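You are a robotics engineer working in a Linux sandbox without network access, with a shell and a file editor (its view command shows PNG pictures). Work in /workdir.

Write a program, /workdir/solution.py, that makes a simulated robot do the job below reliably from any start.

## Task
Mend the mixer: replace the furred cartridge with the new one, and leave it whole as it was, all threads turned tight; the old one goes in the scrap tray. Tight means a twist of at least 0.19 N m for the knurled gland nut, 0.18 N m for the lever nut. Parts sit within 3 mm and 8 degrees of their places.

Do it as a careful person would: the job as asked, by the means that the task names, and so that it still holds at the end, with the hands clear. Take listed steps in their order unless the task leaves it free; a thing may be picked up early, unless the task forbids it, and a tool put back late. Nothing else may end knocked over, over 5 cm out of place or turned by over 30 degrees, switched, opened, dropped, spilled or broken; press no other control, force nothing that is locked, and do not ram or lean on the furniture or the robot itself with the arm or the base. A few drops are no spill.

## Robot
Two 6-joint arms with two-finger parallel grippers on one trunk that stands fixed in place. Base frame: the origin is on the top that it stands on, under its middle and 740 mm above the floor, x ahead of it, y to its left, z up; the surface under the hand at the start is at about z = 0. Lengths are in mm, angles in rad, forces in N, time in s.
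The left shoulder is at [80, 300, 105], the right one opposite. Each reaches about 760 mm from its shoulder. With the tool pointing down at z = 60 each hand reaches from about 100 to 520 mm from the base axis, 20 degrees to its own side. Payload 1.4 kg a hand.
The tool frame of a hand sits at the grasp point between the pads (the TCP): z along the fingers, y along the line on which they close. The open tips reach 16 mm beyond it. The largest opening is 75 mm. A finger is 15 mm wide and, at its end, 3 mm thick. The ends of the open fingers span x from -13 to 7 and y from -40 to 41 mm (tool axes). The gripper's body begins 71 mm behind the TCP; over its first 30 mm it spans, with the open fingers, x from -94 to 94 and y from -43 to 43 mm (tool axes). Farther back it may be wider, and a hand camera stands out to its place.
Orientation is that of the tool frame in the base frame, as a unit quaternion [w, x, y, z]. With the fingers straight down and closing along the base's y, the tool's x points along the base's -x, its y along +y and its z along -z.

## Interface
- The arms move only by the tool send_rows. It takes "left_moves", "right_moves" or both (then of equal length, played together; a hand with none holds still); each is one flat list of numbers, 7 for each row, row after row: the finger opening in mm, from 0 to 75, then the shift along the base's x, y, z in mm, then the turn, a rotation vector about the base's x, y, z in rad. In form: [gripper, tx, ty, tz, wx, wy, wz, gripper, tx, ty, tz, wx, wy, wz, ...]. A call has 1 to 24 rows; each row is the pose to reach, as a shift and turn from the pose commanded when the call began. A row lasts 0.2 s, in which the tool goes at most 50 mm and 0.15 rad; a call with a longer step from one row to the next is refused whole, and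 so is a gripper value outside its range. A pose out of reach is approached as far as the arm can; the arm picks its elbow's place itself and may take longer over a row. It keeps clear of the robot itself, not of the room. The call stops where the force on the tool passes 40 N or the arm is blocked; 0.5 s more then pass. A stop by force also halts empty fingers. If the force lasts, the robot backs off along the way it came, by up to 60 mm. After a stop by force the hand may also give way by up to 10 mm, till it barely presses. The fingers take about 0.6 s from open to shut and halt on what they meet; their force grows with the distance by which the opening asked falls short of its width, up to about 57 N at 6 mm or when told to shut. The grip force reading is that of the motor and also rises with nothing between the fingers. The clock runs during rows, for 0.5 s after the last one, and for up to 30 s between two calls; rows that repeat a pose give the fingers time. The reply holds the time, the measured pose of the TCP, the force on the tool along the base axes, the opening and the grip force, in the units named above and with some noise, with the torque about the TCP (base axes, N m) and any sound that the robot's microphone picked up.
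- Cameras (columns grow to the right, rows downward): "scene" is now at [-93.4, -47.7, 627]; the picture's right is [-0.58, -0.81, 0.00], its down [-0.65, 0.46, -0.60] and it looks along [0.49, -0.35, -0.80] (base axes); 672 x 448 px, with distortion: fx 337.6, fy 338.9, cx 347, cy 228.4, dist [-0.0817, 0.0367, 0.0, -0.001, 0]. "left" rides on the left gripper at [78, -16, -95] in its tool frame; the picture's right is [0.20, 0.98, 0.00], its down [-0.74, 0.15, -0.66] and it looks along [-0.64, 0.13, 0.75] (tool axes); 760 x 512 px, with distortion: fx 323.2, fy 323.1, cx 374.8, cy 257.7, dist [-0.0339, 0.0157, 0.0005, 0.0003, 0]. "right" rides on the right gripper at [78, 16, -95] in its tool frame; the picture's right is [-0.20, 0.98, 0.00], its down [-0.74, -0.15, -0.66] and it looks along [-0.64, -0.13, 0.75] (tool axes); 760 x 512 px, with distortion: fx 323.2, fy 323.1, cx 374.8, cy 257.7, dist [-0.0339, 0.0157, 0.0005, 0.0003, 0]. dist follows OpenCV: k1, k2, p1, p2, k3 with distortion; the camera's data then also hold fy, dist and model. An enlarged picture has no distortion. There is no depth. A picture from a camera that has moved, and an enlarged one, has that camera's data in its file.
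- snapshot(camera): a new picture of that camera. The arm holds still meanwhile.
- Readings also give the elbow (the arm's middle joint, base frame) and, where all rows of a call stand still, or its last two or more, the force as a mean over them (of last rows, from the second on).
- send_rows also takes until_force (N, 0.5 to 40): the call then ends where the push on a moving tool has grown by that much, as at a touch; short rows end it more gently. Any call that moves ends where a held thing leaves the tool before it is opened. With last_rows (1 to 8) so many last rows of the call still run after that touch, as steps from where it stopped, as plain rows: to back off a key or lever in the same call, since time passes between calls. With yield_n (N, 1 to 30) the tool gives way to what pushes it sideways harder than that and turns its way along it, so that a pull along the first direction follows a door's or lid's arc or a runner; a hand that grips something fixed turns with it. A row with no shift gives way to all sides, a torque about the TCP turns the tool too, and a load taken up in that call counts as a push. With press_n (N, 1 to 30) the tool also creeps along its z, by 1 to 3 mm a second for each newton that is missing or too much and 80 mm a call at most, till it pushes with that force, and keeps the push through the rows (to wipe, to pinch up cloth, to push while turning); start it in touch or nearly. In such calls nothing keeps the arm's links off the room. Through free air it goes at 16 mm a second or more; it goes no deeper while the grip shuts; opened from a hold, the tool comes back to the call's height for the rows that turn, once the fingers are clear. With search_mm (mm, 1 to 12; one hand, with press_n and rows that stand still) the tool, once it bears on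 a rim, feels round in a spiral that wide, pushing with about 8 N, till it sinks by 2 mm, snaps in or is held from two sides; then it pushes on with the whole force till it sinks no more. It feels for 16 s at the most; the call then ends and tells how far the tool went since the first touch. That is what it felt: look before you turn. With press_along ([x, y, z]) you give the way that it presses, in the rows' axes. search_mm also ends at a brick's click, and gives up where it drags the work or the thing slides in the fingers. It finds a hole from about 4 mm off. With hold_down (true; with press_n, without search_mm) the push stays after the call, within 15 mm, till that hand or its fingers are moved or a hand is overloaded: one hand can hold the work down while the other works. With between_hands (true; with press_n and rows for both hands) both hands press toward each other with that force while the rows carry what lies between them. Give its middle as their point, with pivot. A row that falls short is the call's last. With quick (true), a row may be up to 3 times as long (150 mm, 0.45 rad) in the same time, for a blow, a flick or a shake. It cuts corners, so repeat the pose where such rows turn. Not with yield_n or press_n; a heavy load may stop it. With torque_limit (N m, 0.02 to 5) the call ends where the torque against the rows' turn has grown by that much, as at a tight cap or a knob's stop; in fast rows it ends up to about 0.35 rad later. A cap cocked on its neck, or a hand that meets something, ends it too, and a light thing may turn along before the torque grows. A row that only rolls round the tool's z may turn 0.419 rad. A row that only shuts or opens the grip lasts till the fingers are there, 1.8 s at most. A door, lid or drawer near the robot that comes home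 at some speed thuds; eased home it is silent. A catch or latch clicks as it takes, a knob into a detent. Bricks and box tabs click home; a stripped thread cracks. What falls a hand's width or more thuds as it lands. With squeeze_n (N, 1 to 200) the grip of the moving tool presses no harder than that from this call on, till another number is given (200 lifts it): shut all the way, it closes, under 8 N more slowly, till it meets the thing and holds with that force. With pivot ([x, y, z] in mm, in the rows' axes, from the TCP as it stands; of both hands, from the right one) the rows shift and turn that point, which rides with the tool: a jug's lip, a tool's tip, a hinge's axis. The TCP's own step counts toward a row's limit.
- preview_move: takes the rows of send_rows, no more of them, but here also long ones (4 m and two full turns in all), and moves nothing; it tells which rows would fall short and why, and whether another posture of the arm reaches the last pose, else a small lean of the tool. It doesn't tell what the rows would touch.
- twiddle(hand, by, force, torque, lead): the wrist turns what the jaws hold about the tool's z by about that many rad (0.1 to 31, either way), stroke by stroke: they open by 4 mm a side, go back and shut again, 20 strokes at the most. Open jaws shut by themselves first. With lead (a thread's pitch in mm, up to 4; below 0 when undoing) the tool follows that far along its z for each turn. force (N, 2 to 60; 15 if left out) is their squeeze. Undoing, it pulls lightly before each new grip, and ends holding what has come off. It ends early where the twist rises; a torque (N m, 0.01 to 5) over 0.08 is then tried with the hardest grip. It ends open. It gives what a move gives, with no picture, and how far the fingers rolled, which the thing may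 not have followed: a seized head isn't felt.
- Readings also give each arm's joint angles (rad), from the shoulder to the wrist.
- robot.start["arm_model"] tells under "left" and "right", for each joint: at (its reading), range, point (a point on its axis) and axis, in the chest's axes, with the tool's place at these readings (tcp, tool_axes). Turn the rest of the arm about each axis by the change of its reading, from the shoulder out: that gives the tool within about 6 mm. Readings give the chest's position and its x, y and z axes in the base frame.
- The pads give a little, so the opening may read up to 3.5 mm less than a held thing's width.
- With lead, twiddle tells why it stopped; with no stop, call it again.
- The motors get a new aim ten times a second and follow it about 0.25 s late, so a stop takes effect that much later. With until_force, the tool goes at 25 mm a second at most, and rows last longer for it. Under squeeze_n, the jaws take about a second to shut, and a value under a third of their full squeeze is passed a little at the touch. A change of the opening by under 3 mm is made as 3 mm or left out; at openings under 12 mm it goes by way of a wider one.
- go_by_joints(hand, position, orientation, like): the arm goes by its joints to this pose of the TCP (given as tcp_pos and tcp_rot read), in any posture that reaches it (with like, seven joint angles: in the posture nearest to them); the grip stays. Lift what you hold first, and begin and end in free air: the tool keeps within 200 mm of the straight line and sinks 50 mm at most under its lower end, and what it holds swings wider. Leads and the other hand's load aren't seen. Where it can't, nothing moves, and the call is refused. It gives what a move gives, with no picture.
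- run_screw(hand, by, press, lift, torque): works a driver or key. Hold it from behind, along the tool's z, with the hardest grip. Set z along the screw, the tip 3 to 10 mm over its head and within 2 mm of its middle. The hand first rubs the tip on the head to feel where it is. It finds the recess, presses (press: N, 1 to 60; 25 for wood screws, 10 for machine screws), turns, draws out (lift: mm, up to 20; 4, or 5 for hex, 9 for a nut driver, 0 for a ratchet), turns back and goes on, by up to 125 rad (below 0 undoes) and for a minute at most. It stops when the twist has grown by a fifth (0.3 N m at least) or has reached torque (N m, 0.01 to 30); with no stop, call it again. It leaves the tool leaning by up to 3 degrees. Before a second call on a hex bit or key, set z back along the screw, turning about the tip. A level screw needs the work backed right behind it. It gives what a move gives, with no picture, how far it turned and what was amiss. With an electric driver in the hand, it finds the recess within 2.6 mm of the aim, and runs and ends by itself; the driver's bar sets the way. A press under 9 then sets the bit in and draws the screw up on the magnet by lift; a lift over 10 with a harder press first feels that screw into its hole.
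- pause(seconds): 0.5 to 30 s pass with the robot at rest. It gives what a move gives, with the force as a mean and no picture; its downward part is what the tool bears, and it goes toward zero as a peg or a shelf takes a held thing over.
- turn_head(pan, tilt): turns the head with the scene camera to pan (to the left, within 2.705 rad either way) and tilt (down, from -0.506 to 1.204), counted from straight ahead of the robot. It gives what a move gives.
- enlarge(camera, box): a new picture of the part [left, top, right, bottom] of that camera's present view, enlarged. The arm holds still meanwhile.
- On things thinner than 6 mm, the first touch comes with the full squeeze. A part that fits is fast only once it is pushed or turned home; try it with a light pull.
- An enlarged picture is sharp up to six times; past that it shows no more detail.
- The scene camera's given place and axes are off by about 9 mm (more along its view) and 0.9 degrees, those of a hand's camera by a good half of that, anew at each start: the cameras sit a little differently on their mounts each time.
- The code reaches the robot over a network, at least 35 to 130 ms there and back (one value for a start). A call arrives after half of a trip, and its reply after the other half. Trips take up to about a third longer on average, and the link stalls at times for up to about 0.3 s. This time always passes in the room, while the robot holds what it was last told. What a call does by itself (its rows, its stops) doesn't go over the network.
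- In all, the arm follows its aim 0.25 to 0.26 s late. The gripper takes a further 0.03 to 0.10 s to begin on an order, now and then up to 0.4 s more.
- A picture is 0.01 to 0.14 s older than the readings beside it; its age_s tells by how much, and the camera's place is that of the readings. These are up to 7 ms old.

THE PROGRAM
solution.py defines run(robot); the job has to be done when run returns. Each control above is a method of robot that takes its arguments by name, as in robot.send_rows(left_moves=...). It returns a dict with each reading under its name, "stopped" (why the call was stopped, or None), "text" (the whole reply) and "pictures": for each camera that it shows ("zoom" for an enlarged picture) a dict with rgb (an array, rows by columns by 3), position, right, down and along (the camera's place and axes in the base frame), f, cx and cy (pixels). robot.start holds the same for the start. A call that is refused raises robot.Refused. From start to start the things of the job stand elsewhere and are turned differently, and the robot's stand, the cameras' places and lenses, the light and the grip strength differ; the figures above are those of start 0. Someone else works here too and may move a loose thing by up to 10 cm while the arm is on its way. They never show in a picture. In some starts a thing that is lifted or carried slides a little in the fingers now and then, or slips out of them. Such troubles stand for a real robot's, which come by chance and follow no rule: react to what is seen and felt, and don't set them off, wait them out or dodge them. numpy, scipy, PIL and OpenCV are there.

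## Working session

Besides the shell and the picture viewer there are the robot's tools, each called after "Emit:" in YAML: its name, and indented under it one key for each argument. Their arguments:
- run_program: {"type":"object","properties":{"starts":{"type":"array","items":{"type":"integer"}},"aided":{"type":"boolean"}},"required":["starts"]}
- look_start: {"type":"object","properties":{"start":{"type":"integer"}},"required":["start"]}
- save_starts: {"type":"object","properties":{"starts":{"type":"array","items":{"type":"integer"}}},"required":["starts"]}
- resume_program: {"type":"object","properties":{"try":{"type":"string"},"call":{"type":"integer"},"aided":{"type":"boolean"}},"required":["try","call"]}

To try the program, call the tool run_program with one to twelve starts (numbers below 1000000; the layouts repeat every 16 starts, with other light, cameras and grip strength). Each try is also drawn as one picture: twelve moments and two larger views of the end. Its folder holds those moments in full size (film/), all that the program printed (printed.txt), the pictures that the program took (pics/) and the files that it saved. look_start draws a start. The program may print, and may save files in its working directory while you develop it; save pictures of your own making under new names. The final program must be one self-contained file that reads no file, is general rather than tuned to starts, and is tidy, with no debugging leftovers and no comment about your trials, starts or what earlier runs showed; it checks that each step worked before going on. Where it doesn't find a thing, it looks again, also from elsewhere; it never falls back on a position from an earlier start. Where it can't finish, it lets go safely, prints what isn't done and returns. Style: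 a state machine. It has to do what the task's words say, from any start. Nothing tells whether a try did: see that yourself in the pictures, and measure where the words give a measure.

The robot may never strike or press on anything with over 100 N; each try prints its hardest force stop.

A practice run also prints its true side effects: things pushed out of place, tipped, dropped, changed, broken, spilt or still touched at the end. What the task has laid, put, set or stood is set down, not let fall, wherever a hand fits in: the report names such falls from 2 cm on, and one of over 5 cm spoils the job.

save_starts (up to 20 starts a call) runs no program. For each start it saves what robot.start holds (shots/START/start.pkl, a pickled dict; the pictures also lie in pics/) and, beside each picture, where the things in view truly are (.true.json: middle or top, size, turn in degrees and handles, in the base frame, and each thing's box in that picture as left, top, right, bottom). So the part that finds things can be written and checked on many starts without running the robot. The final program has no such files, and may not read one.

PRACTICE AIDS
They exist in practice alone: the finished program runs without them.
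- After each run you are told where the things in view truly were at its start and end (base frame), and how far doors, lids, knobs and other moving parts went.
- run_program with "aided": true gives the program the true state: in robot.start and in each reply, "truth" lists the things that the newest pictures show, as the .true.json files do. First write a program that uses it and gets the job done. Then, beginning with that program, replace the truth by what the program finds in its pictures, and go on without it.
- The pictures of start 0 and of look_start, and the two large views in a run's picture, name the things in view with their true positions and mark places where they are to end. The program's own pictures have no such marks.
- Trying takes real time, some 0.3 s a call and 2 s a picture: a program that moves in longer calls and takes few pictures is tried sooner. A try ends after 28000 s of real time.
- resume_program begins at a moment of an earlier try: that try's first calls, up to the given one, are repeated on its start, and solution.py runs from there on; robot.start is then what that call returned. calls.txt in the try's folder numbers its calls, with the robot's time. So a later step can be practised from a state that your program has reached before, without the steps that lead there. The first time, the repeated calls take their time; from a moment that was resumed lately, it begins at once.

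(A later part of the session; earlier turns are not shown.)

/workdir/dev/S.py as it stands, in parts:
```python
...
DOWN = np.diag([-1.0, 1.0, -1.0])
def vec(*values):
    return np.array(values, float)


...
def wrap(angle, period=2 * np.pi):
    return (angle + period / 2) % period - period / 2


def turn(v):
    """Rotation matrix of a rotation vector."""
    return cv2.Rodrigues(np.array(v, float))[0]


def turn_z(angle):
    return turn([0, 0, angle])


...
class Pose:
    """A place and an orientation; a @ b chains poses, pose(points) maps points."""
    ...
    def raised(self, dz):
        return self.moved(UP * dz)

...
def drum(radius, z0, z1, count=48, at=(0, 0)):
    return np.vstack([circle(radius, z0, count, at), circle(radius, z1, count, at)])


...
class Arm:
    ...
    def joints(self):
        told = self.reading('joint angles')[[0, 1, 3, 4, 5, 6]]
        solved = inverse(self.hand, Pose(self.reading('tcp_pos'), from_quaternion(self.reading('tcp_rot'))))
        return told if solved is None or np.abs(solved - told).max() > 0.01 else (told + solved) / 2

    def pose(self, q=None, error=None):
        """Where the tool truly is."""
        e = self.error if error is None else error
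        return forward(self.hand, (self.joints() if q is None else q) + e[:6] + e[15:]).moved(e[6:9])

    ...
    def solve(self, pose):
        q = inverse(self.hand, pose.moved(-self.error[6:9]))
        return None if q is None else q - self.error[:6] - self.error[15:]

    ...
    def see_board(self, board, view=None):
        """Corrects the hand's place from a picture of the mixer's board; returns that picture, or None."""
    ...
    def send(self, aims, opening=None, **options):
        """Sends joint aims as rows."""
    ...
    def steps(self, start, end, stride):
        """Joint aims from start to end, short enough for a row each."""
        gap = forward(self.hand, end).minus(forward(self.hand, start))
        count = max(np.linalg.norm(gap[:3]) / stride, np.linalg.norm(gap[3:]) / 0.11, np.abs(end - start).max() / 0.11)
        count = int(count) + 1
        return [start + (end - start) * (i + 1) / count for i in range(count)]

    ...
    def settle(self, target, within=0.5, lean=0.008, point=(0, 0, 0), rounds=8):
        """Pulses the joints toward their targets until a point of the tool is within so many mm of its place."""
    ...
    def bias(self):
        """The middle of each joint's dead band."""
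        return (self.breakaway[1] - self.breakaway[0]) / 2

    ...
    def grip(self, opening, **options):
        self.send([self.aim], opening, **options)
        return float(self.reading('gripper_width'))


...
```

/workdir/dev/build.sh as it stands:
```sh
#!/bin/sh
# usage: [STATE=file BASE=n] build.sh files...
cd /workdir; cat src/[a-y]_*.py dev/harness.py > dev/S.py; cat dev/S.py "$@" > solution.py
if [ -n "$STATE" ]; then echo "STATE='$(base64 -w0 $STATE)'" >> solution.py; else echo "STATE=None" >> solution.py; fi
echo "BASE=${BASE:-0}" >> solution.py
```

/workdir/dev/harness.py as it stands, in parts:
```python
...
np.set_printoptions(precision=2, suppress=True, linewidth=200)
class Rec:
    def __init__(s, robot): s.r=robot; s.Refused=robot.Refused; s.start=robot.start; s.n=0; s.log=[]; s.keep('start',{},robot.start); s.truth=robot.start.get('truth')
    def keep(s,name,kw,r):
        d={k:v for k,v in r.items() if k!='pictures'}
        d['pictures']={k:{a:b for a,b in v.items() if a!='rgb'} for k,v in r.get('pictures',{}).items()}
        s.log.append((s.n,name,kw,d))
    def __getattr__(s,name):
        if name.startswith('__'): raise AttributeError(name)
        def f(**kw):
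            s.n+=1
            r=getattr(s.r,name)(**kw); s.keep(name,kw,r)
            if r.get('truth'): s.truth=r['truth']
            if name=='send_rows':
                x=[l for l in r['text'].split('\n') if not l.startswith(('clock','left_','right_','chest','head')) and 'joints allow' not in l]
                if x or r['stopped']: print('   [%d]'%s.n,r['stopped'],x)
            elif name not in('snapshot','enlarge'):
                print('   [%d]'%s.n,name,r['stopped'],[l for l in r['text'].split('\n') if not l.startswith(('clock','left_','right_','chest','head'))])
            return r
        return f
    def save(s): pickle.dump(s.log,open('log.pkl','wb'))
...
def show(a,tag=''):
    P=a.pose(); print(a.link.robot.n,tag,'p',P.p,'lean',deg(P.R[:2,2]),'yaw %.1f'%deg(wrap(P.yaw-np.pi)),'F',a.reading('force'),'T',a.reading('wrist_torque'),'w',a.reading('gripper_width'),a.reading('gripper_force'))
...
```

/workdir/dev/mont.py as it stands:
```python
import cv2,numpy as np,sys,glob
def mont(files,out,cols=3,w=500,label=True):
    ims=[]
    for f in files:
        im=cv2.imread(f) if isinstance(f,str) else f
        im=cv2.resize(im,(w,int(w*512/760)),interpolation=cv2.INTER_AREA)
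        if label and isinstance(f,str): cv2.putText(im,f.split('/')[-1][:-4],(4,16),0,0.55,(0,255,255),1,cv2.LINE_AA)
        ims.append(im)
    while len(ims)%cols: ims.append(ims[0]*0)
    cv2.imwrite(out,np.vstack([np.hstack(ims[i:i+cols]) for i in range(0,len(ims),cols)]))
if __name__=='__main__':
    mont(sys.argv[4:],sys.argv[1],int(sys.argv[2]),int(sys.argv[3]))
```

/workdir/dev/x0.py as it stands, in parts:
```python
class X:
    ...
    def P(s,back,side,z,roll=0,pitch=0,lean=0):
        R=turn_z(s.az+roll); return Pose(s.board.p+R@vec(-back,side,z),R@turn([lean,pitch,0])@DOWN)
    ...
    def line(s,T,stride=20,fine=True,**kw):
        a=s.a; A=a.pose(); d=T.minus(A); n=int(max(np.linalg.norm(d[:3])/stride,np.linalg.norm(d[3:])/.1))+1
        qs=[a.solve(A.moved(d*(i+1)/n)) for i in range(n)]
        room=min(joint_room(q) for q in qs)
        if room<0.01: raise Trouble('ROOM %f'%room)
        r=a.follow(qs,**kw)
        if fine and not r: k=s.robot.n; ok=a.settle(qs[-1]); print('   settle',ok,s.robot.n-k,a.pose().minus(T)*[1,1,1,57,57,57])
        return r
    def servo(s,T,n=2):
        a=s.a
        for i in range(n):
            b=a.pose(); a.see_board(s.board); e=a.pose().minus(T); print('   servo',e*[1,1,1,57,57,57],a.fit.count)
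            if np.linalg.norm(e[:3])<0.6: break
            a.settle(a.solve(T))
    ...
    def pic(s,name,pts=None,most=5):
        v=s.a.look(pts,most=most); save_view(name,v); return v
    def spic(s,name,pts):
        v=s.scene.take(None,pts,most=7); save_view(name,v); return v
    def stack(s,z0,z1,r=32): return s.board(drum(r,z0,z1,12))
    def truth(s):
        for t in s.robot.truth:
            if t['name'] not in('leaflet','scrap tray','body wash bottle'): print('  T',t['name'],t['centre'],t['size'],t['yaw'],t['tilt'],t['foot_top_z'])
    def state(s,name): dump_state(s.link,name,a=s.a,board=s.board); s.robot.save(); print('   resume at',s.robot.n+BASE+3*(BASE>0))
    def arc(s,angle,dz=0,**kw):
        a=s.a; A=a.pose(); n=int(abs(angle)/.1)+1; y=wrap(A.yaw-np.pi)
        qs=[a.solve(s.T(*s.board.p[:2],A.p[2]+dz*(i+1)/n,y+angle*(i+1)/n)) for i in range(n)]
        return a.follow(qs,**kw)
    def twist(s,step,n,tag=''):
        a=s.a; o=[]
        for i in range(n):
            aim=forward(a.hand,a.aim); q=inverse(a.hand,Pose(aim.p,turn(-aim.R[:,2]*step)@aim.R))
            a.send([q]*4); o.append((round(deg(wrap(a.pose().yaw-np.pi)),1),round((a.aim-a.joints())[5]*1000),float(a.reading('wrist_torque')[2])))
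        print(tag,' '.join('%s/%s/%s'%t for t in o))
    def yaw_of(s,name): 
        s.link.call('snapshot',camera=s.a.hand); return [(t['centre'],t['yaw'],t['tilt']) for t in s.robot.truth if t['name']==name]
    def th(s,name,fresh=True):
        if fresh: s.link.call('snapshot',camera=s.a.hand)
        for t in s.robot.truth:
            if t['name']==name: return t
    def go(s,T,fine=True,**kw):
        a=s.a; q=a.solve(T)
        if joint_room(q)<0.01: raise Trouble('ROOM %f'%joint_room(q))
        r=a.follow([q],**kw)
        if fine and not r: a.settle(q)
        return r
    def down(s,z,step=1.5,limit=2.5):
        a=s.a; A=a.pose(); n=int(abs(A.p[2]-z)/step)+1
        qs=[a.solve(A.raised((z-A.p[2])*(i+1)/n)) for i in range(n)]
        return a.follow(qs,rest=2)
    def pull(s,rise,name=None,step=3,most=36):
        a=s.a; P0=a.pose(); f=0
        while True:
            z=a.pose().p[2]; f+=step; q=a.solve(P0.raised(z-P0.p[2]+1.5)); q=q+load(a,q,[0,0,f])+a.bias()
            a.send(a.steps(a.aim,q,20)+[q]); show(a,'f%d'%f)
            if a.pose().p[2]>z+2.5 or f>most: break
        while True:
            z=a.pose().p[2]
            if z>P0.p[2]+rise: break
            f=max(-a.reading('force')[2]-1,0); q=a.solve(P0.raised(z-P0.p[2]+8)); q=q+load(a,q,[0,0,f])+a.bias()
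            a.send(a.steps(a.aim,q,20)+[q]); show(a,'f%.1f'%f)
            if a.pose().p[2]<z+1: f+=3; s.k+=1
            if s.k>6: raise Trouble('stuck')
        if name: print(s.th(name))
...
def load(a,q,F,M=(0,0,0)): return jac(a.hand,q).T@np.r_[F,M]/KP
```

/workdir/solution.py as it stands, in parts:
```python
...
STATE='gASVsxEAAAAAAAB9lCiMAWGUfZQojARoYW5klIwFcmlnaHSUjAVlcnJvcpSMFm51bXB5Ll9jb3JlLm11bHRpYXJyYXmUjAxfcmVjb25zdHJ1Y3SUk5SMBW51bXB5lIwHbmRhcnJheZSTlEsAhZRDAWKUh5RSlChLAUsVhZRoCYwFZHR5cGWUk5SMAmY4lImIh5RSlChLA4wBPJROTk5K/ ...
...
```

View /tmp/m.png

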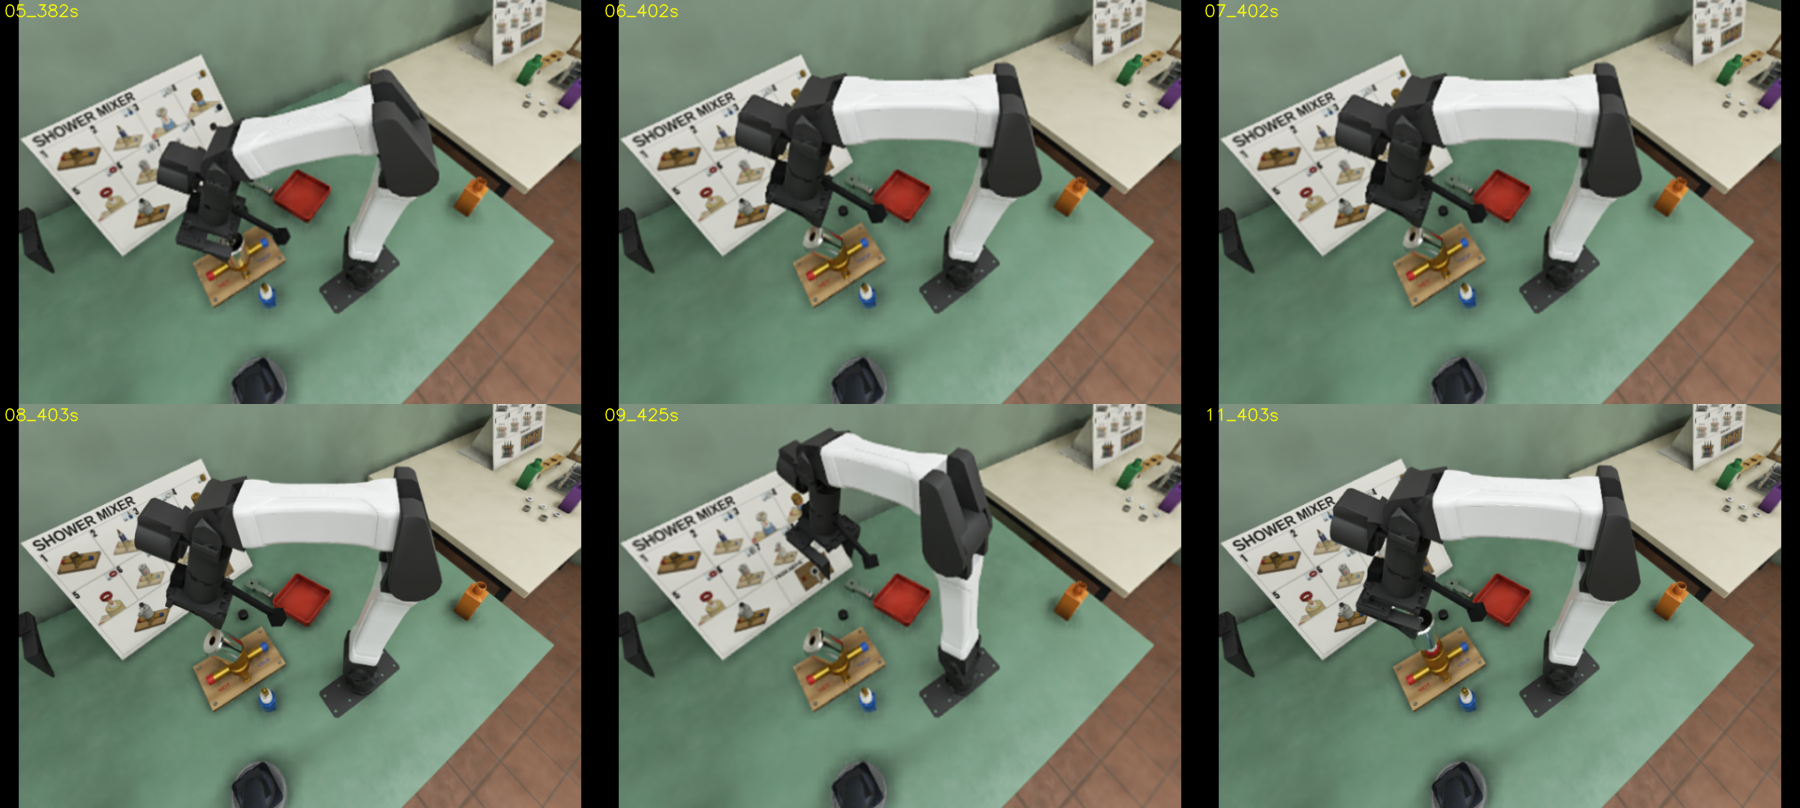

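```bash
cd /workdir && grep "resume at" runs/017_start0/printed.txt; python3 - <<'EOF'
s=open('dev/x0.py').read()
s=s.replace("    def pull(s,","""    def G(s,x,y,z,yaw,pitch=0,tip=13):
        R=turn_z(yaw)@turn([0,pitch,0])@DOWN; return Pose(vec(x,y,z)-R[:,2]*tip,R)
    def pull(s,""")
s=s.replace("            if r.get('truth')","            if r.get('truth')")
open('dev/x0.py','w').write(s)
s=open('dev/harness.py').read()
s=s.replace("if x or r['stopped']: print('   [%d]'%s.n,r['stopped'],x)","x=[l for l in x if 'stops so far' not in l]\n                if x or r['stopped']: print('   [%d]'%s.n,r['stopped'] or x)\n                if r['stopped'] and STRICT[0]: s.save(); raise SystemError('stopped')")
s=s.replace("class Rec:","STRICT=[True]\nclass Rec:")
open('dev/harness.py','w').write(s)
EOF
cat > dev/e9.py <<'EOF'
def run(robot):
    x=X(robot,STATE); a=x.a
    T=x.G(250,-80,78,x.az,-.4); x.go(T.raised(40),fine=False); x.line(T); x.servo(T); a.grip(0,squeeze_n=35); show(a,'sleeve')
    x.line(a.pose().raised(100),stride=10,fine=False,rest=2); show(a); print(x.th('chrome sleeve'))
    T=x.G(365,-60,38,x.az,-.4)
    x.go(T.raised(135),fine=False); x.line(T.raised(15),fine=False); x.down(T.p[2]-2); show(a,'set'); a.grip(75); print(x.th('chrome sleeve'))
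    x.line(a.pose().raised(100),fine=False); x.pic('v0',np.array([365,-60,0])+drum(35,0,60,8))
    x.go(x.T(380,-180,170,0.4,-.3),fine=False); x.spic('v1',x.stack(30,125))
    x.go(x.P(0,0,170,0,-.3),fine=False,rest=2); a.see_board(x.board); x.pic('v2',x.stack(40,125,30))
    x.go(x.P(0,0,140,0,0),fine=False,rest=2); a.see_board(x.board); x.pic('v3',x.stack(80,125,20))
    x.go(x.P(-60,0,140,0,0),fine=False,rest=2); x.pic('v4',x.stack(80,125,20))
    T=x.T(250,-80,102.5,0); x.go(T.raised(40),fine=False); x.line(T); x.servo(T); x.pic('v5',x.stack(80,125,20)); x.state('s9'); a.grip(0,squeeze_n=20); show(a,'ring')
    x.pull(45,'scald stop ring'); x.pic('v6',x.stack(70,145,22)); x.state('s10'); x.truth()
EOF
STATE=runs/017_start0/s6.state BASE=272 dev/build.sh dev/x0.py dev/e9.py
```

```text
   resume at 266
   resume at 284
   resume at 303
```

```bash
cd /workdir && STATE=runs/017_start0/s6.state BASE=266 dev/build.sh dev/x0.py dev/e9.py
```

```text
(no output)
```

Emit:
resume_program:
  try: "017_start0"
  call: 266
  aided: true

```text
start 0: the program ran to its end; ended at 432 s after 60 calls; force stops 0; side effects: mx stop is still touched; picture: runs/019_start0/film.png
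truly, at the start (base frame, mm): new cartridge middle [136.0, -95.0, 45.0], turned -165.0 degrees; chrome sleeve middle [250.0, -80.0, 69.0], turned -90.0 degrees; mixer lever middle [222.0, -80.0, 108.0], turned -90.0 degrees; lever nut middle [250.0, -80.0, 124.0], turned -90.0 degrees; scrap tray top [318.0, -307.0, 4.0], turned 112.0 degrees; scrap tray middle [318.0, -307.0, 13.0], turned 112.0 degrees; leaflet middle [544.0, -32.0, 133.0], turned -84.0 degrees
truly, at the end (base frame, mm): new cartridge middle [136.0, -95.0, 45.0], turned -165.0 degrees; pressure ring middle [250.0, -80.0, 78.0], turned -89.0 degrees; scald stop ring middle [247.0, -82.0, 140.0], turned -90.0 degrees; chrome sleeve middle [361.0, -63.0, 29.0], turned -89.0 degrees; mixer lever middle [416.0, -227.0, 8.0], turned -67.0 degrees; knurled gland nut middle [250.0, -80.0, 67.0], turned -90.0 degrees; lever nut middle [372.0, -151.0, 8.0], turned -108.0 degrees; furred cartridge middle [250.0, -80.0, 79.0], turned -89.0 degrees; scrap tray top [318.0, -307.0, 4.0], turned 112.0 degrees; scrap tray middle [318.0, -307.0, 13.0], turned 112.0 degrees; leaflet middle [566.0, -29.0, 133.0], turned -79.0 degrees
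49.8 F [-0.2  0.1  1.1] T [-0.06  0.02 -0.02] w 56.2 30.4
{'name': 'chrome sleeve', 'centre': [361.0, -63.0, 29.0], 'size': [57.0, 57.0, 58.0], 'yaw': -89.0, 'tilt': 0, 'foot_top_z': [0.0, 58.0]}
   settle True 2 [-0.02 -0.1   0.03 -0.07  0.01 -0.14]
   servo [ 1.35 -0.63  0.21 -0.03 -0.05 -0.4 ] [150   5   3  11  23  11   5]
   servo [-0.2   0.02 -0.27 -0.12  0.09 -0.07] [148   4   3  13  23  13   4]
STATE s9 call 44
   resume at 313
45 ring p [250.18 -80.16 102.33] lean [-0.09 -0.06] yaw -0.2 F [-1.  -0.8  0.3] T [ 0.01 -0.03  0.03] w 33.0 16.6
46 f3 p [248.83 -80.82 103.04] lean [-0.39 -0.14] yaw -0.2 F [ 0.1 -0.3 -1.1] T [-0.06 -0.02 -0.01] w 33.0 16.5
47 f6 p [248.63 -80.77 105.95] lean [-0.6  -0.12] yaw -0.3 F [ 0.9 -0.7 -3.1] T [-0.01 -0.06  0.01] w 33.0 17.2
48 f2.1 p [247.9  -82.06 112.6 ] lean [-0.9  -0.43] yaw -0.3 F [-1. -1. -2.] T [-0.02 -0.07 -0.01] w 33.0 16.6
49 f1.0 p [248.06 -82.   117.45] lean [-0.9  -0.49] yaw -0.2 F [-2.3 -0.7 -2. ] T [ 0.01 -0.06  0.01] w 33.0 16.4
50 f1.0 p [248.18 -81.84 122.5 ] lean [-0.82 -0.47] yaw -0.2 F [-0.9  0.2 -1.9] T [-0.01 -0.02  0.  ] w 33.0 16.6
51 f0.9 p [248.35 -81.66 127.8 ] lean [-0.8  -0.39] yaw -0.2 F [-1.7 -1.  -2. ] T [ 0.01 -0.02  0.01] w 33.0 16.9
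52 f1.0 p [248.25 -82.16 132.83] lean [-0.84 -0.43] yaw -0.3 F [-0.8 -1.8 -2.4] T [-0.01  0.01  0.02] w 33.0 16.1
53 f1.4 p [247.91 -82.1  138.39] lean [-0.8  -0.39] yaw -0.2 F [-1.2 -1.7 -1.8] T [-0.01 -0.04  0.03] w 33.0 16.5
54 f0.8 p [248.22 -81.85 143.51] lean [-0.72 -0.31] yaw -0.2 F [-0.8 -1.5 -2.9] T [ 0.05 -0.01 -0.01] w 33.0 16.7
55 f1.9 p [247.64 -81.68 152.08] lean [-0.58 -0.18] yaw -0.1 F [-0.5 -2.  -2.4] T [ 0.07 -0.03  0.07] w 33.0 17.0
{'name': 'scald stop ring', 'centre': [247.0, -81.0, 140.0], 'size': [34.0, 34.0, 9.0], 'yaw': -90.0, 'tilt': 1, 'foot_top_z': [135.0, 144.0]}
STATE s10 call 57
   resume at 326
  T new cartridge [136.0, -95.0, 45.0] [40.0, 35.0, 89.0] -165.0 0 [0.0, 89.0]
  T pressure ring [250.0, -80.0, 78.0] [35.0, 35.0, 8.0] -89.0 0 [74.0, 82.0]
  T scald stop ring [247.0, -82.0, 140.0] [34.0, 34.0, 9.0] -90.0 1 [135.0, 144.0]
  T chrome sleeve [361.0, -63.0, 29.0] [57.0, 57.0, 58.0] -89.0 0 [0.0, 58.0]
  T mixer lever [416.0, -227.0, 8.0] [30.0, 87.0, 17.0] -67.0 3 [-3.0, 19.0]
  T knurled gland nut [250.0, -80.0, 67.0] [50.0, 50.0, 37.0] -90.0 0 [48.0, 85.0]
  T lever nut [372.0, -151.0, 8.0] [26.0, 26.0, 16.0] -108.0 0 [0.0, 16.0]
  T furred cartridge [250.0, -80.0, 79.0] [40.0, 35.0, 89.0] -89.0 0 [34.0, 123.0]
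```

```bash
cd /workdir; rm -f /tmp/m.png; python3 dev/mont.py /tmp/m.png 3 660 runs/019_start0/{v1,v2,v3,v4,v5,v6}.png
```

```text
(no output)
```

View /tmp/m.png

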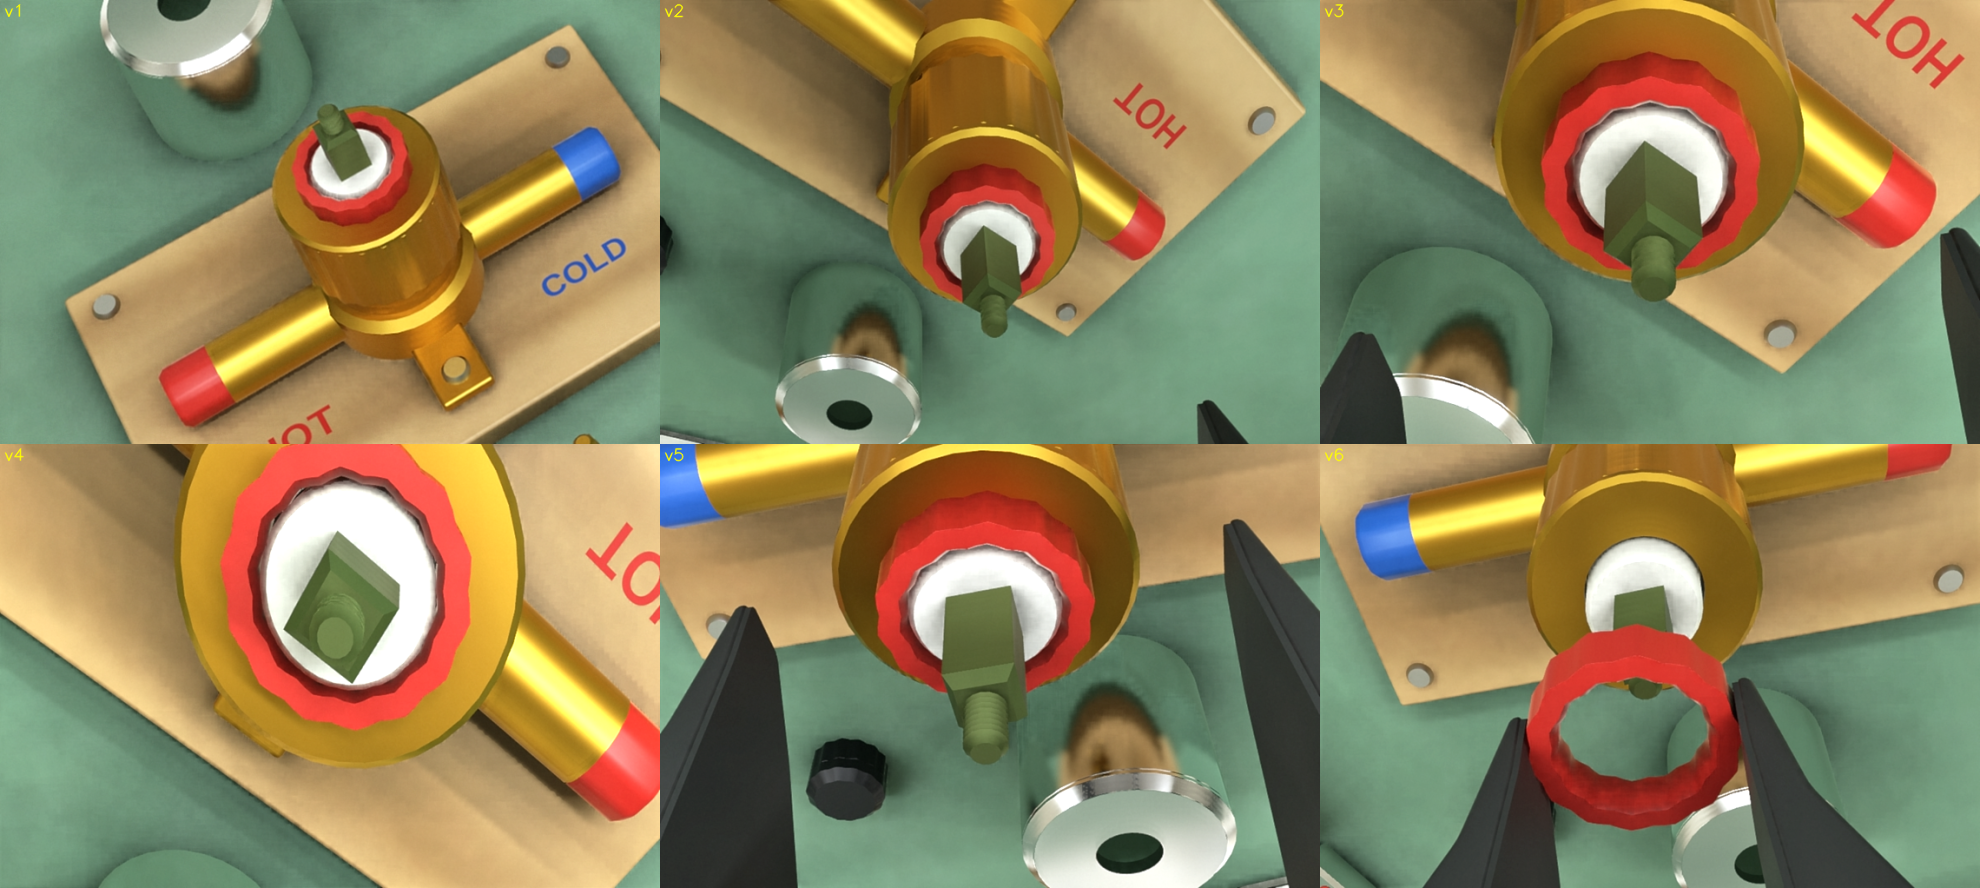

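```bash
cd /workdir && cat > dev/e10.py <<'EOF'
def run(robot):
    x=X(robot,STATE); a=x.a
    x.go(x.T(235,-215,150,0.3),fine=False); x.line(x.T(235,-215,28,0.3),fine=False); x.down(16); show(a,'set'); a.grip(55); print(x.th('scald stop ring'))
    x.line(a.pose().raised(100),fine=False); a.grip(75); x.go(x.P(0,0,155,-1.0),fine=False,rest=2); a.see_board(x.board)
    z=80; T=x.P(0,0,z,-1.0); x.line(T); x.servo(T); x.pic('v0',x.stack(40,125,28)); a.grip(0,squeeze_n=40); show(a,'gland')
    x.twist(0.025,14); print(x.yaw_of('knurled gland nut'))
    x.arc(1.6,0.5); show(a); print(x.yaw_of('knurled gland nut'))
    for i in range(16):
        z=a.pose().p[2]; aim=a.aim; q=a.joints(); q=q+load(a,q,[0,0,7])+a.bias()
        a.send(a.steps(a.aim,q,20)+[q]); show(a,'pull')
        if a.pose().p[2]>z+3: break
        a.settle(a.solve(a.pose()),rounds=0); a.grip(64); x.arc(-2.0); a.settle(a.solve(x.P(0,0,80+i*0.5,-1.0))); a.grip(0,squeeze_n=30)
        x.arc(2.0,0.7); show(a,'turned'); print(x.yaw_of('knurled gland nut'))
    x.state('s11'); x.pic('v1',x.stack(40,125,28)); x.truth()
EOF
STATE=runs/019_start0/s10.state BASE=326 dev/build.sh dev/x0.py dev/e10.py
```

```text
(no output)
```

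Emit:
resume_program:
  try: "019_start0"
  call: 326
  aided: true

```text
start 0: the program ran to its end; ended at 823 s after 228 calls; force stops 0; side effects: mx nut is still touched; picture: runs/020_start0/film.png
truly, at the start (base frame, mm): new cartridge middle [136.0, -95.0, 45.0], turned -165.0 degrees; chrome sleeve middle [250.0, -80.0, 69.0], turned -90.0 degrees; mixer lever middle [222.0, -80.0, 108.0], turned -90.0 degrees; lever nut middle [250.0, -80.0, 124.0], turned -90.0 degrees; scrap tray top [318.0, -307.0, 4.0], turned 112.0 degrees; scrap tray middle [318.0, -307.0, 13.0], turned 112.0 degrees; leaflet middle [544.0, -32.0, 133.0], turned -84.0 degrees
truly, at the end (base frame, mm): new cartridge middle [136.0, -95.0, 45.0], turned -165.0 degrees; pressure ring middle [250.0, -81.0, 78.0], turned -89.0 degrees; scald stop ring middle [232.0, -215.0, 5.0], turned -72.0 degrees; chrome sleeve middle [361.0, -63.0, 29.0], turned -89.0 degrees; mixer lever middle [416.0, -227.0, 8.0], turned -67.0 degrees; knurled gland nut middle [251.0, -80.0, 72.0], turned 46.0 degrees; lever nut middle [372.0, -151.0, 8.0], turned -108.0 degrees; furred cartridge middle [250.0, -80.0, 79.0], turned -89.0 degrees; scrap tray top [318.0, -307.0, 4.0], turned 112.0 degrees; scrap tray middle [318.0, -307.0, 13.0], turned 112.0 degrees; leaflet middle [566.0, -29.0, 133.0], turned -79.0 degrees
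.0, 1)]
138 pull p [249.49 -80.32  86.07] lean [ 0.41 -0.29] yaw 106.6 F [ 0.5  1.9 -0.6] T [ 0.09  0.04 -0.02] w 49.0 26.2
144 turned p [249.66 -79.73  85.75] lean [0.33 0.01] yaw 106.4 F [1.  3.9 2.2] T [-0.02 -0.06 -0.04] w 49.2 26.7
[([250.0, -80.0, 72.0], 79.0, 1)]
146 pull p [249.63 -81.38  87.5 ] lean [ 0.48 -0.23] yaw 106.8 F [-0.1  1.9 -1.8] T [0.11 0.04 0.05] w 49.2 27.2
153 turned p [249.6  -79.09  86.05] lean [ 0.32 -0.02] yaw 105.8 F [1.5 3.6 2.1] T [ 0.   -0.04 -0.05] w 49.5 26.7
[([250.0, -80.0, 72.0], -167.0, 1)]
155 pull p [249.71 -80.86  88.79] lean [ 0.63 -0.13] yaw 106.4 F [-0.3  1.2 -3.1] T [0.05 0.06 0.02] w 49.5 26.3
164 turned p [249.34 -79.35  86.6 ] lean [0.17 0.12] yaw 105.7 F [2.  3.  2.4] T [ 0.   -0.05 -0.05] w 49.5 26.2
[([251.0, -80.0, 72.0], -51.0, 1)]
166 pull p [249.71 -81.13  88.49] lean [ 0.44 -0.25] yaw 105.9 F [-0.3  1.5 -0.8] T [0.1  0.03 0.  ] w 49.5 26.2
179 turned p [249.69 -79.03  87.16] lean [-0.11  0.32] yaw 105.8 F [1.  3.1 2.1] T [-0.01 -0.09 -0.08] w 49.5 26.9
[([251.0, -80.0, 72.0], 63.0, 1)]
181 pull p [250.13 -80.91  88.66] lean [0.01 0.1 ] yaw 106.1 F [-0.6  1.2 -0.7] T [0.07 0.08 0.06] w 49.5 27.0
194 turned p [249.44 -79.42  88.34] lean [0.52 0.26] yaw 106.0 F [2.2 3.4 1.6] T [-0.03 -0.04 -0.06] w 49.2 26.2
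[([250.0, -80.0, 72.0], 178.0, 1)]
196 pull p [249.74 -80.96  90.06] lean [0.61 0.1 ] yaw 106.2 F [-0.7  1.2 -0.7] T [0.11 0.1  0.02] w 49.2 25.8
209 turned p [249.11 -78.54  89.07] lean [0.21 0.37] yaw 105.6 F [1.4 2.8 1.7] T [-0.03 -0.06 -0.07] w 49.2 26.0
[([250.0, -80.0, 72.0], -68.0, 1)]
211 pull p [249.27 -79.98  90.63] lean [0.54 0.  ] yaw 106.1 F [-0.8 -0.2  0.3] T [0.09 0.06 0.06] w 49.2 26.4
223 turned p [249.58 -79.35  89.27] lean [0.44 0.14] yaw 105.7 F [0.7 2.7 0.8] T [ 0.01 -0.02 -0.07] w 49.2 26.3
[([251.0, -80.0, 72.0], 46.0, 1)]
STATE s11 call 224
   resume at 553
  T new cartridge [136.0, -95.0, 45.0] [40.0, 35.0, 89.0] -165.0 0 [0.0, 89.0]
  T pressure ring [250.0, -81.0, 78.0] [35.0, 35.0, 8.0] -89.0 0 [74.0, 82.0]
  T scald stop ring [232.0, -215.0, 5.0] [34.0, 34.0, 9.0] -72.0 0 [0.0, 9.0]
  T chrome sleeve [361.0, -63.0, 29.0] [57.0, 57.0, 58.0] -89.0 0 [0.0, 58.0]
  T mixer lever [416.0, -227.0, 8.0] [30.0, 87.0, 17.0] -67.0 3 [-3.0, 19.0]
  T knurled gland nut [251.0, -80.0, 72.0] [50.0, 50.0, 37.0] 46.0 1 [53.0, 90.0]
  T lever nut [372.0, -151.0, 8.0] [26.0, 26.0, 16.0] -108.0 0 [0.0, 16.0]
  T furred cartridge [250.0, -80.0, 79.0] [40.0, 35.0, 89.0] -89.0 0 [34.0, 123.0]
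```

```bash
cd /workdir; cut -c1-250 runs/020_start0/printed.txt | head -24
```

```text
3 set p [ 232.76 -215.67   15.82] lean [-0.7  -0.07] yaw 17.6 F [0.2 1.2 4.5] T [-0.08 -0.02 -0.01] w 33.0 16.6
{'name': 'scald stop ring', 'centre': [232.0, -215.0, 5.0], 'size': [34.0, 34.0, 9.0], 'yaw': -72.0, 'tilt': 0, 'foot_top_z': [0.0, 9.0]}
   settle True 3 [ 0.01  0.3  -0.01  0.05  0.08 -0.13]
   servo [ 0.43  0.06 -0.6  -0.02  0.14 -0.1 ] [137   8   1   0  13  13   6]
   servo [ 0.48  0.19 -0.    0.02  0.02 -0.07] [130   7   1   0  18  14   5]
18 gland p [250.39 -80.14  80.01] lean [-0.05 -0.05] yaw -8.1 F [-0.6 -0.5  0.7] T [ 0.12 -0.08 -0.04] w 49.0 33.9
 -8.0/-24/-0.18 -7.7/-44/-0.33 -7.4/-61/-0.45 -6.0/-60/-0.4 -4.6/-62/-0.42 -3.0/-60/-0.38 -1.4/-55/-0.38 -0.3/-61/-0.36 1.5/-55/-0.37 3.1/-52/-0.3 4.7/-49/-0.31 6.4/-44/-0.31 8.1/-42/-0.26 9.2/-47/-0.25
[([250.0, -80.0, 67.0], -73.0, 0)]
34  p [249.06 -78.21  81.84] lean [0.46 0.29] yaw 99.9 F [-0.1  2.7  1.1] T [ 0.23 -0.49 -0.07] w 49.0 34.6
[([250.0, -80.0, 67.0], 18.0, 0)]
36 pull p [249.18 -80.07  82.32] lean [ 0.44 -0.02] yaw 100.2 F [-1.1 -0.9 -5.7] T [ 0.22 -0.33 -0.02] w 49.0 34.6
46 turned p [248.22 -77.92  81.93] lean [0.4  0.55] yaw 105.7 F [0.9 3.4 2.9] T [ 0.   -0.27 -0.13] w 49.5 27.3
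[([250.0, -80.0, 68.0], 132.0, 0)]
48 pull p [248.79 -79.58  82.76] lean [0.61 0.09] yaw 105.9 F [ 0.3  0.  -5. ] T [ 0.05 -0.09 -0.03] w 49.5 26.7
58 turned p [248.74 -78.97  82.25] lean [0.39 0.52] yaw 105.4 F [2.3 2.3 2.6] T [ 0.03 -0.16 -0.08] w 49.2 26.1
[([250.0, -80.0, 68.0], -113.0, 0)]
60 pull p [249.12 -80.43  83.06] lean [0.53 0.18] yaw 105.9 F [-0.4  0.3 -4.9] T [ 0.1  -0.06  0.05] w 49.2 26.3
68 turned p [249.11 -79.26  82.61] lean [0.34 0.35] yaw 105.5 F [-0.1  3.4  1.5] T [ 0.21 -0.44 -0.08] w 49.2 25.6
[([250.0, -80.0, 69.0], 1.0, 0)]
70 pull p [249.24 -80.32  83.57] lean [0.42 0.12] yaw 105.7 F [-0.1  3.2 -3.2] T [ 0.13 -0.17 -0.05] w 49.2 25.6
79 turned p [248.75 -78.72  83.  ] lean [0.02 0.75] yaw 105.7 F [0.2 1.9 1.9] T [ 0.28 -0.41 -0.11] w 49.0 26.0
[([250.0, -80.0, 69.0], 115.0, 0)]
81 pull p [249.07 -80.61  83.84] lean [0.16 0.4 ] yaw 105.7 F [-0.7  0.5 -4.9] T [ 0.26 -0.23  0.01] w 49.0 25.9
94 turned p [249.59 -80.03  82.84] lean [ 0.74 -0.08] yaw 105.7 F [-0.6  3.8  1.7] T [ 0.01 -0.44 -0.11] w 49.0 26.6
```

```bash
cd /workdir && cut -c1-250 runs/020_start0/printed.txt | sed -n 25,38p;  python3 dev/mont.py /tmp/m.png 2 700 runs/020_start0/{v0,v1}.png
```

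```text
[([250.0, -80.0, 70.0], -131.0, 0)]
96 pull p [249.89 -81.12  83.65] lean [ 0.81 -0.37] yaw 105.9 F [-0.2  1.  -5.6] T [ 0.14 -0.21  0.02] w 49.0 26.4
103 turned p [249.69 -79.9   84.5 ] lean [ 0.56 -0.09] yaw 105.6 F [0.  3.6 1.9] T [ 0.15 -0.55 -0.07] w 49.0 26.2
[([250.0, -80.0, 70.0], -17.0, 0)]
105 pull p [249.9  -81.04  85.35] lean [ 0.62 -0.34] yaw 105.7 F [-1.3  0.7 -4.3] T [ 0.15 -0.21  0.05] w 49.0 26.3
112 turned p [249.47 -78.99  84.94] lean [ 0.54 -0.12] yaw 105.5 F [-0.5  2.9  1.6] T [ 0.1  -0.49 -0.07] w 49.0 26.2
[([250.0, -80.0, 71.0], 96.0, 0)]
114 pull p [249.03 -79.91  85.66] lean [ 0.56 -0.44] yaw 105.8 F [ 0.6  1.  -4.3] T [ 0.07 -0.16  0.01] w 49.0 26.1
121 turned p [248.93 -78.68  84.91] lean [0.44 0.35] yaw 105.9 F [0.1 2.4 1.6] T [-0.03 -0.29 -0.09] w 49.0 26.3
[([250.0, -80.0, 71.0], -151.0, 0)]
123 pull p [249.05 -80.16  85.86] lean [ 0.59 -0.04] yaw 106.1 F [-0.3  0.2 -4. ] T [ 0.12 -0.21  0.01] w 49.0 25.8
136 turned p [249.58 -79.39  84.91] lean [0.37 0.05] yaw 106.2 F [0.8 3.6 1.9] T [-0.01 -0.08 -0.06] w 49.0 27.1
[([250.0, -80.0, 72.0], -36.0, 1)]
138 pull p [249.49 -80.32  86.07] lean [ 0.41 -0.29] yaw 106.6 F [ 0.5  1.9 -0.6] T [ 0.09  0.04 -0.02] w 49.0 26.2
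```

View /tmp/m.png

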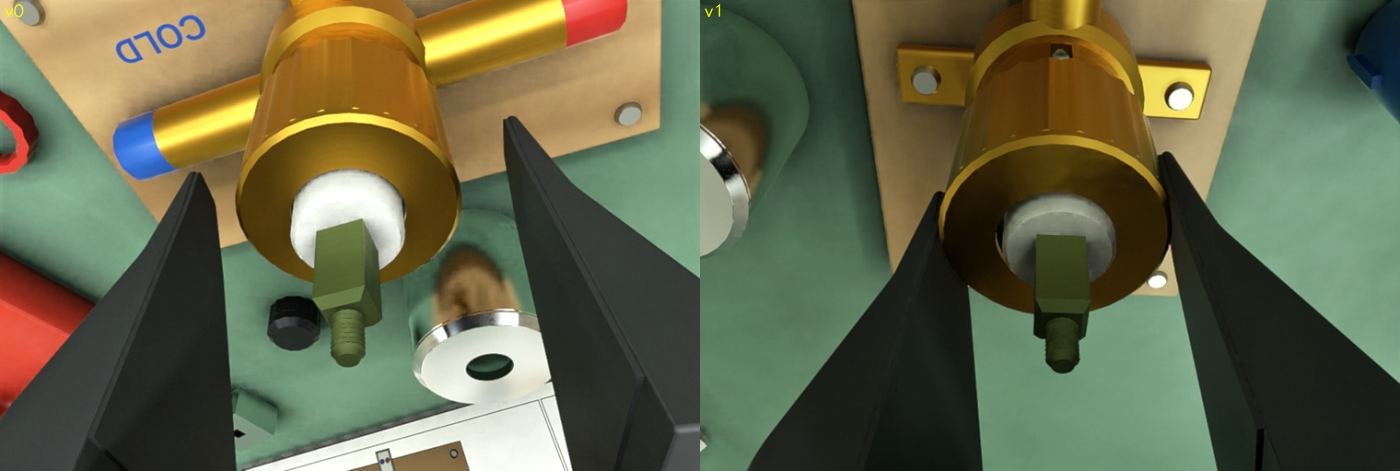

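```bash
cd /workdir && cat > dev/e11.py <<'EOF'
def run(robot):
    x=X(robot,STATE); a=x.a
    yaw=wrap(a.pose().yaw-np.pi)
    x.line(x.T(250,-80,166,yaw),stride=10,fine=False,rest=2); show(a); print(x.th('knurled gland nut')); x.pic('v0',x.stack(60,170,28))
    x.go(x.T(170,-190,160,yaw-.3,-.1),fine=False); x.line(x.T(150,-190,48,yaw-.3),fine=False); x.down(34); show(a,'set'); a.grip(75); print(x.th('knurled gland nut'))
    x.line(x.T(160,-190,140,yaw-.3),fine=False); x.go(x.T(380,-180,170,0.4,-.3),fine=False); x.spic('v1',x.stack(30,125))
    x.go(x.P(0,0,170,0,-.3),fine=False,rest=2); a.see_board(x.board); x.pic('v2',x.stack(40,125,25))
    x.go(x.P(-60,0,140,0,0),fine=False,rest=2); x.pic('v3',x.stack(50,125,20))
    x.go(x.P(0,0,150,1.0,0),fine=False,rest=2); a.see_board(x.board); x.pic('v4',x.stack(40,125,20))
    T=x.T(250,-80,90.5,0); x.go(T.raised(50),fine=False); x.line(T); x.servo(T); x.pic('v5',x.stack(40,125,20)); x.state('s12'); a.grip(0,squeeze_n=20); show(a,'ring')
    x.pull(55,'pressure ring'); x.pic('v6',x.stack(70,145,22)); x.state('s13'); x.truth()
EOF
STATE=runs/020_start0/s11.state BASE=553 dev/build.sh dev/x0.py dev/e11.py
```

```text
(no output)
```

Emit:
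resume_program:
  try: "020_start0"
  call: 553
  aided: true

```text
start 0: the program ran to its end; ended at 885 s after 52 calls; force stops 0; side effects: mx ring is still touched; picture: runs/021_start0/film.png
truly, at the start (base frame, mm): new cartridge middle [136.0, -95.0, 45.0], turned -165.0 degrees; chrome sleeve middle [250.0, -80.0, 69.0], turned -90.0 degrees; mixer lever middle [222.0, -80.0, 108.0], turned -90.0 degrees; lever nut middle [250.0, -80.0, 124.0], turned -90.0 degrees; scrap tray top [318.0, -307.0, 4.0], turned 112.0 degrees; scrap tray middle [318.0, -307.0, 13.0], turned 112.0 degrees; leaflet middle [544.0, -32.0, 133.0], turned -84.0 degrees
truly, at the end (base frame, mm): new cartridge middle [136.0, -95.0, 45.0], turned -165.0 degrees; pressure ring middle [250.0, -79.0, 138.0], turned -89.0 degrees; scald stop ring middle [232.0, -215.0, 5.0], turned -72.0 degrees; chrome sleeve middle [361.0, -63.0, 29.0], turned -89.0 degrees; mixer lever middle [416.0, -227.0, 8.0], turned -67.0 degrees; knurled gland nut middle [150.0, -189.0, 19.0], turned 29.0 degrees; lever nut middle [372.0, -151.0, 8.0], turned -108.0 degrees; furred cartridge middle [250.0, -80.0, 79.0], turned -89.0 degrees; scrap tray top [318.0, -307.0, 4.0], turned 112.0 degrees; scrap tray middle [318.0, -307.0, 13.0], turned 112.0 degrees; leaflet middle [566.0, -29.0, 133.0], turned -79.0 degrees
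9  0.38] yaw 88.5 F [0.3 1.1 3.1] T [-0.08  0.01  0.01] w 49.2 26.8
{'name': 'knurled gland nut', 'centre': [150.0, -189.0, 19.0], 'size': [50.0, 50.0, 37.0], 'yaw': 29.0, 'tilt': 0, 'foot_top_z': [0.0, 37.0]}
   settle False 8 [ 1.07  1.2   1.63  0.24 -0.17 -0.14]
   servo [ 1.49  1.82  2.    0.36 -0.31  0.  ] [127   5   3  16  20  14   3]
   servo [ 0.36  0.19  0.29  0.09 -0.05 -0.09] [141   5   3   9  23  12   3]
STATE s12 call 36
   resume at 592
37 ring p [250.19 -80.03  91.16] lean [0.03 0.01] yaw -0.1 F [-1.2 -2.5  0. ] T [ 0.02 -0.02  0.  ] w 34.0 16.4
38 f3 p [248.85 -80.27  93.08] lean [-0.29 -0.16] yaw 0.0 F [-0.1 -0.4 -1.6] T [-0.03 -0.05  0.01] w 34.0 16.6
39 f6 p [247.33 -80.29  96.84] lean [-0.66  0.24] yaw -0.0 F [ 0.4  0.1 -2.1] T [ 0.   -0.06 -0.01] w 34.0 16.7
40 f1.1 p [247.74 -79.9  102.99] lean [-0.58  0.04] yaw 0.0 F [-1.1 -0.4 -2.8] T [0.04 0.03 0.  ] w 34.0 16.5
41 f1.8 p [247.91 -80.62 110.62] lean [-0.64 -0.08] yaw 0.0 F [-1.4 -0.3 -2.2] T [ 0.03 -0.02  0.02] w 34.0 16.5
42 f1.2 p [248.35 -80.04 116.13] lean [-0.6   0.02] yaw 0.0 F [-1.1 -0.3 -2.6] T [ 0.04 -0.02  0.04] w 34.0 16.3
43 f1.6 p [247.83 -80.56 121.73] lean [-0.68 -0.18] yaw 0.0 F [-1.6 -1.4 -2. ] T [ 0.02 -0.01  0.02] w 34.0 16.5
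44 f1.0 p [248.19 -79.84 127.13] lean [-0.58 -0.02] yaw 0.1 F [-1.2 -1.6 -1.1] T [ 0.05 -0.01  0.03] w 34.0 15.8
45 f0.1 p [248.77 -79.68 132.13] lean [-0.52  0.1 ] yaw 0.0 F [-1.4 -2.2 -2.3] T [ 0.07 -0.02 -0.01] w 34.0 16.3
46 f1.3 p [248.77 -79.73 140.44] lean [-0.42  0.14] yaw 0.1 F [-1.7 -1.2 -2.9] T [ 0.08 -0.02 -0.01] w 34.0 16.6
47 f1.9 p [249.12 -79.19 151.12] lean [-0.2   0.49] yaw 0.1 F [-0.9 -0.9 -1.4] T [ 0.04 -0.03  0.03] w 34.0 15.9
{'name': 'pressure ring', 'centre': [250.0, -79.0, 138.0], 'size': [35.0, 35.0, 8.0], 'yaw': -89.0, 'tilt': 1, 'foot_top_z': [134.0, 142.0]}
STATE s13 call 49
   resume at 605
  T new cartridge [136.0, -95.0, 45.0] [40.0, 35.0, 89.0] -165.0 0 [0.0, 89.0]
  T pressure ring [250.0, -79.0, 138.0] [35.0, 35.0, 8.0] -89.0 1 [134.0, 142.0]
  T scald stop ring [232.0, -215.0, 5.0] [34.0, 34.0, 9.0] -72.0 0 [0.0, 9.0]
  T chrome sleeve [361.0, -63.0, 29.0] [57.0, 57.0, 58.0] -89.0 0 [0.0, 58.0]
  T mixer lever [416.0, -227.0, 8.0] [30.0, 87.0, 17.0] -67.0 3 [-3.0, 19.0]
  T knurled gland nut [150.0, -189.0, 19.0] [50.0, 50.0, 37.0] 29.0 0 [0.0, 37.0]
  T lever nut [372.0, -151.0, 8.0] [26.0, 26.0, 16.0] -108.0 0 [0.0, 16.0]
  T furred cartridge [250.0, -80.0, 79.0] [40.0, 35.0, 89.0] -89.0 0 [34.0, 123.0]
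```

```bash
cd /workdir; rm -f /tmp/m.png; python3 dev/mont.py /tmp/m.png 3 660 runs/021_start0/{v1,v2,v3,v4,v5,v6}.png
```

```text
(no output)
```

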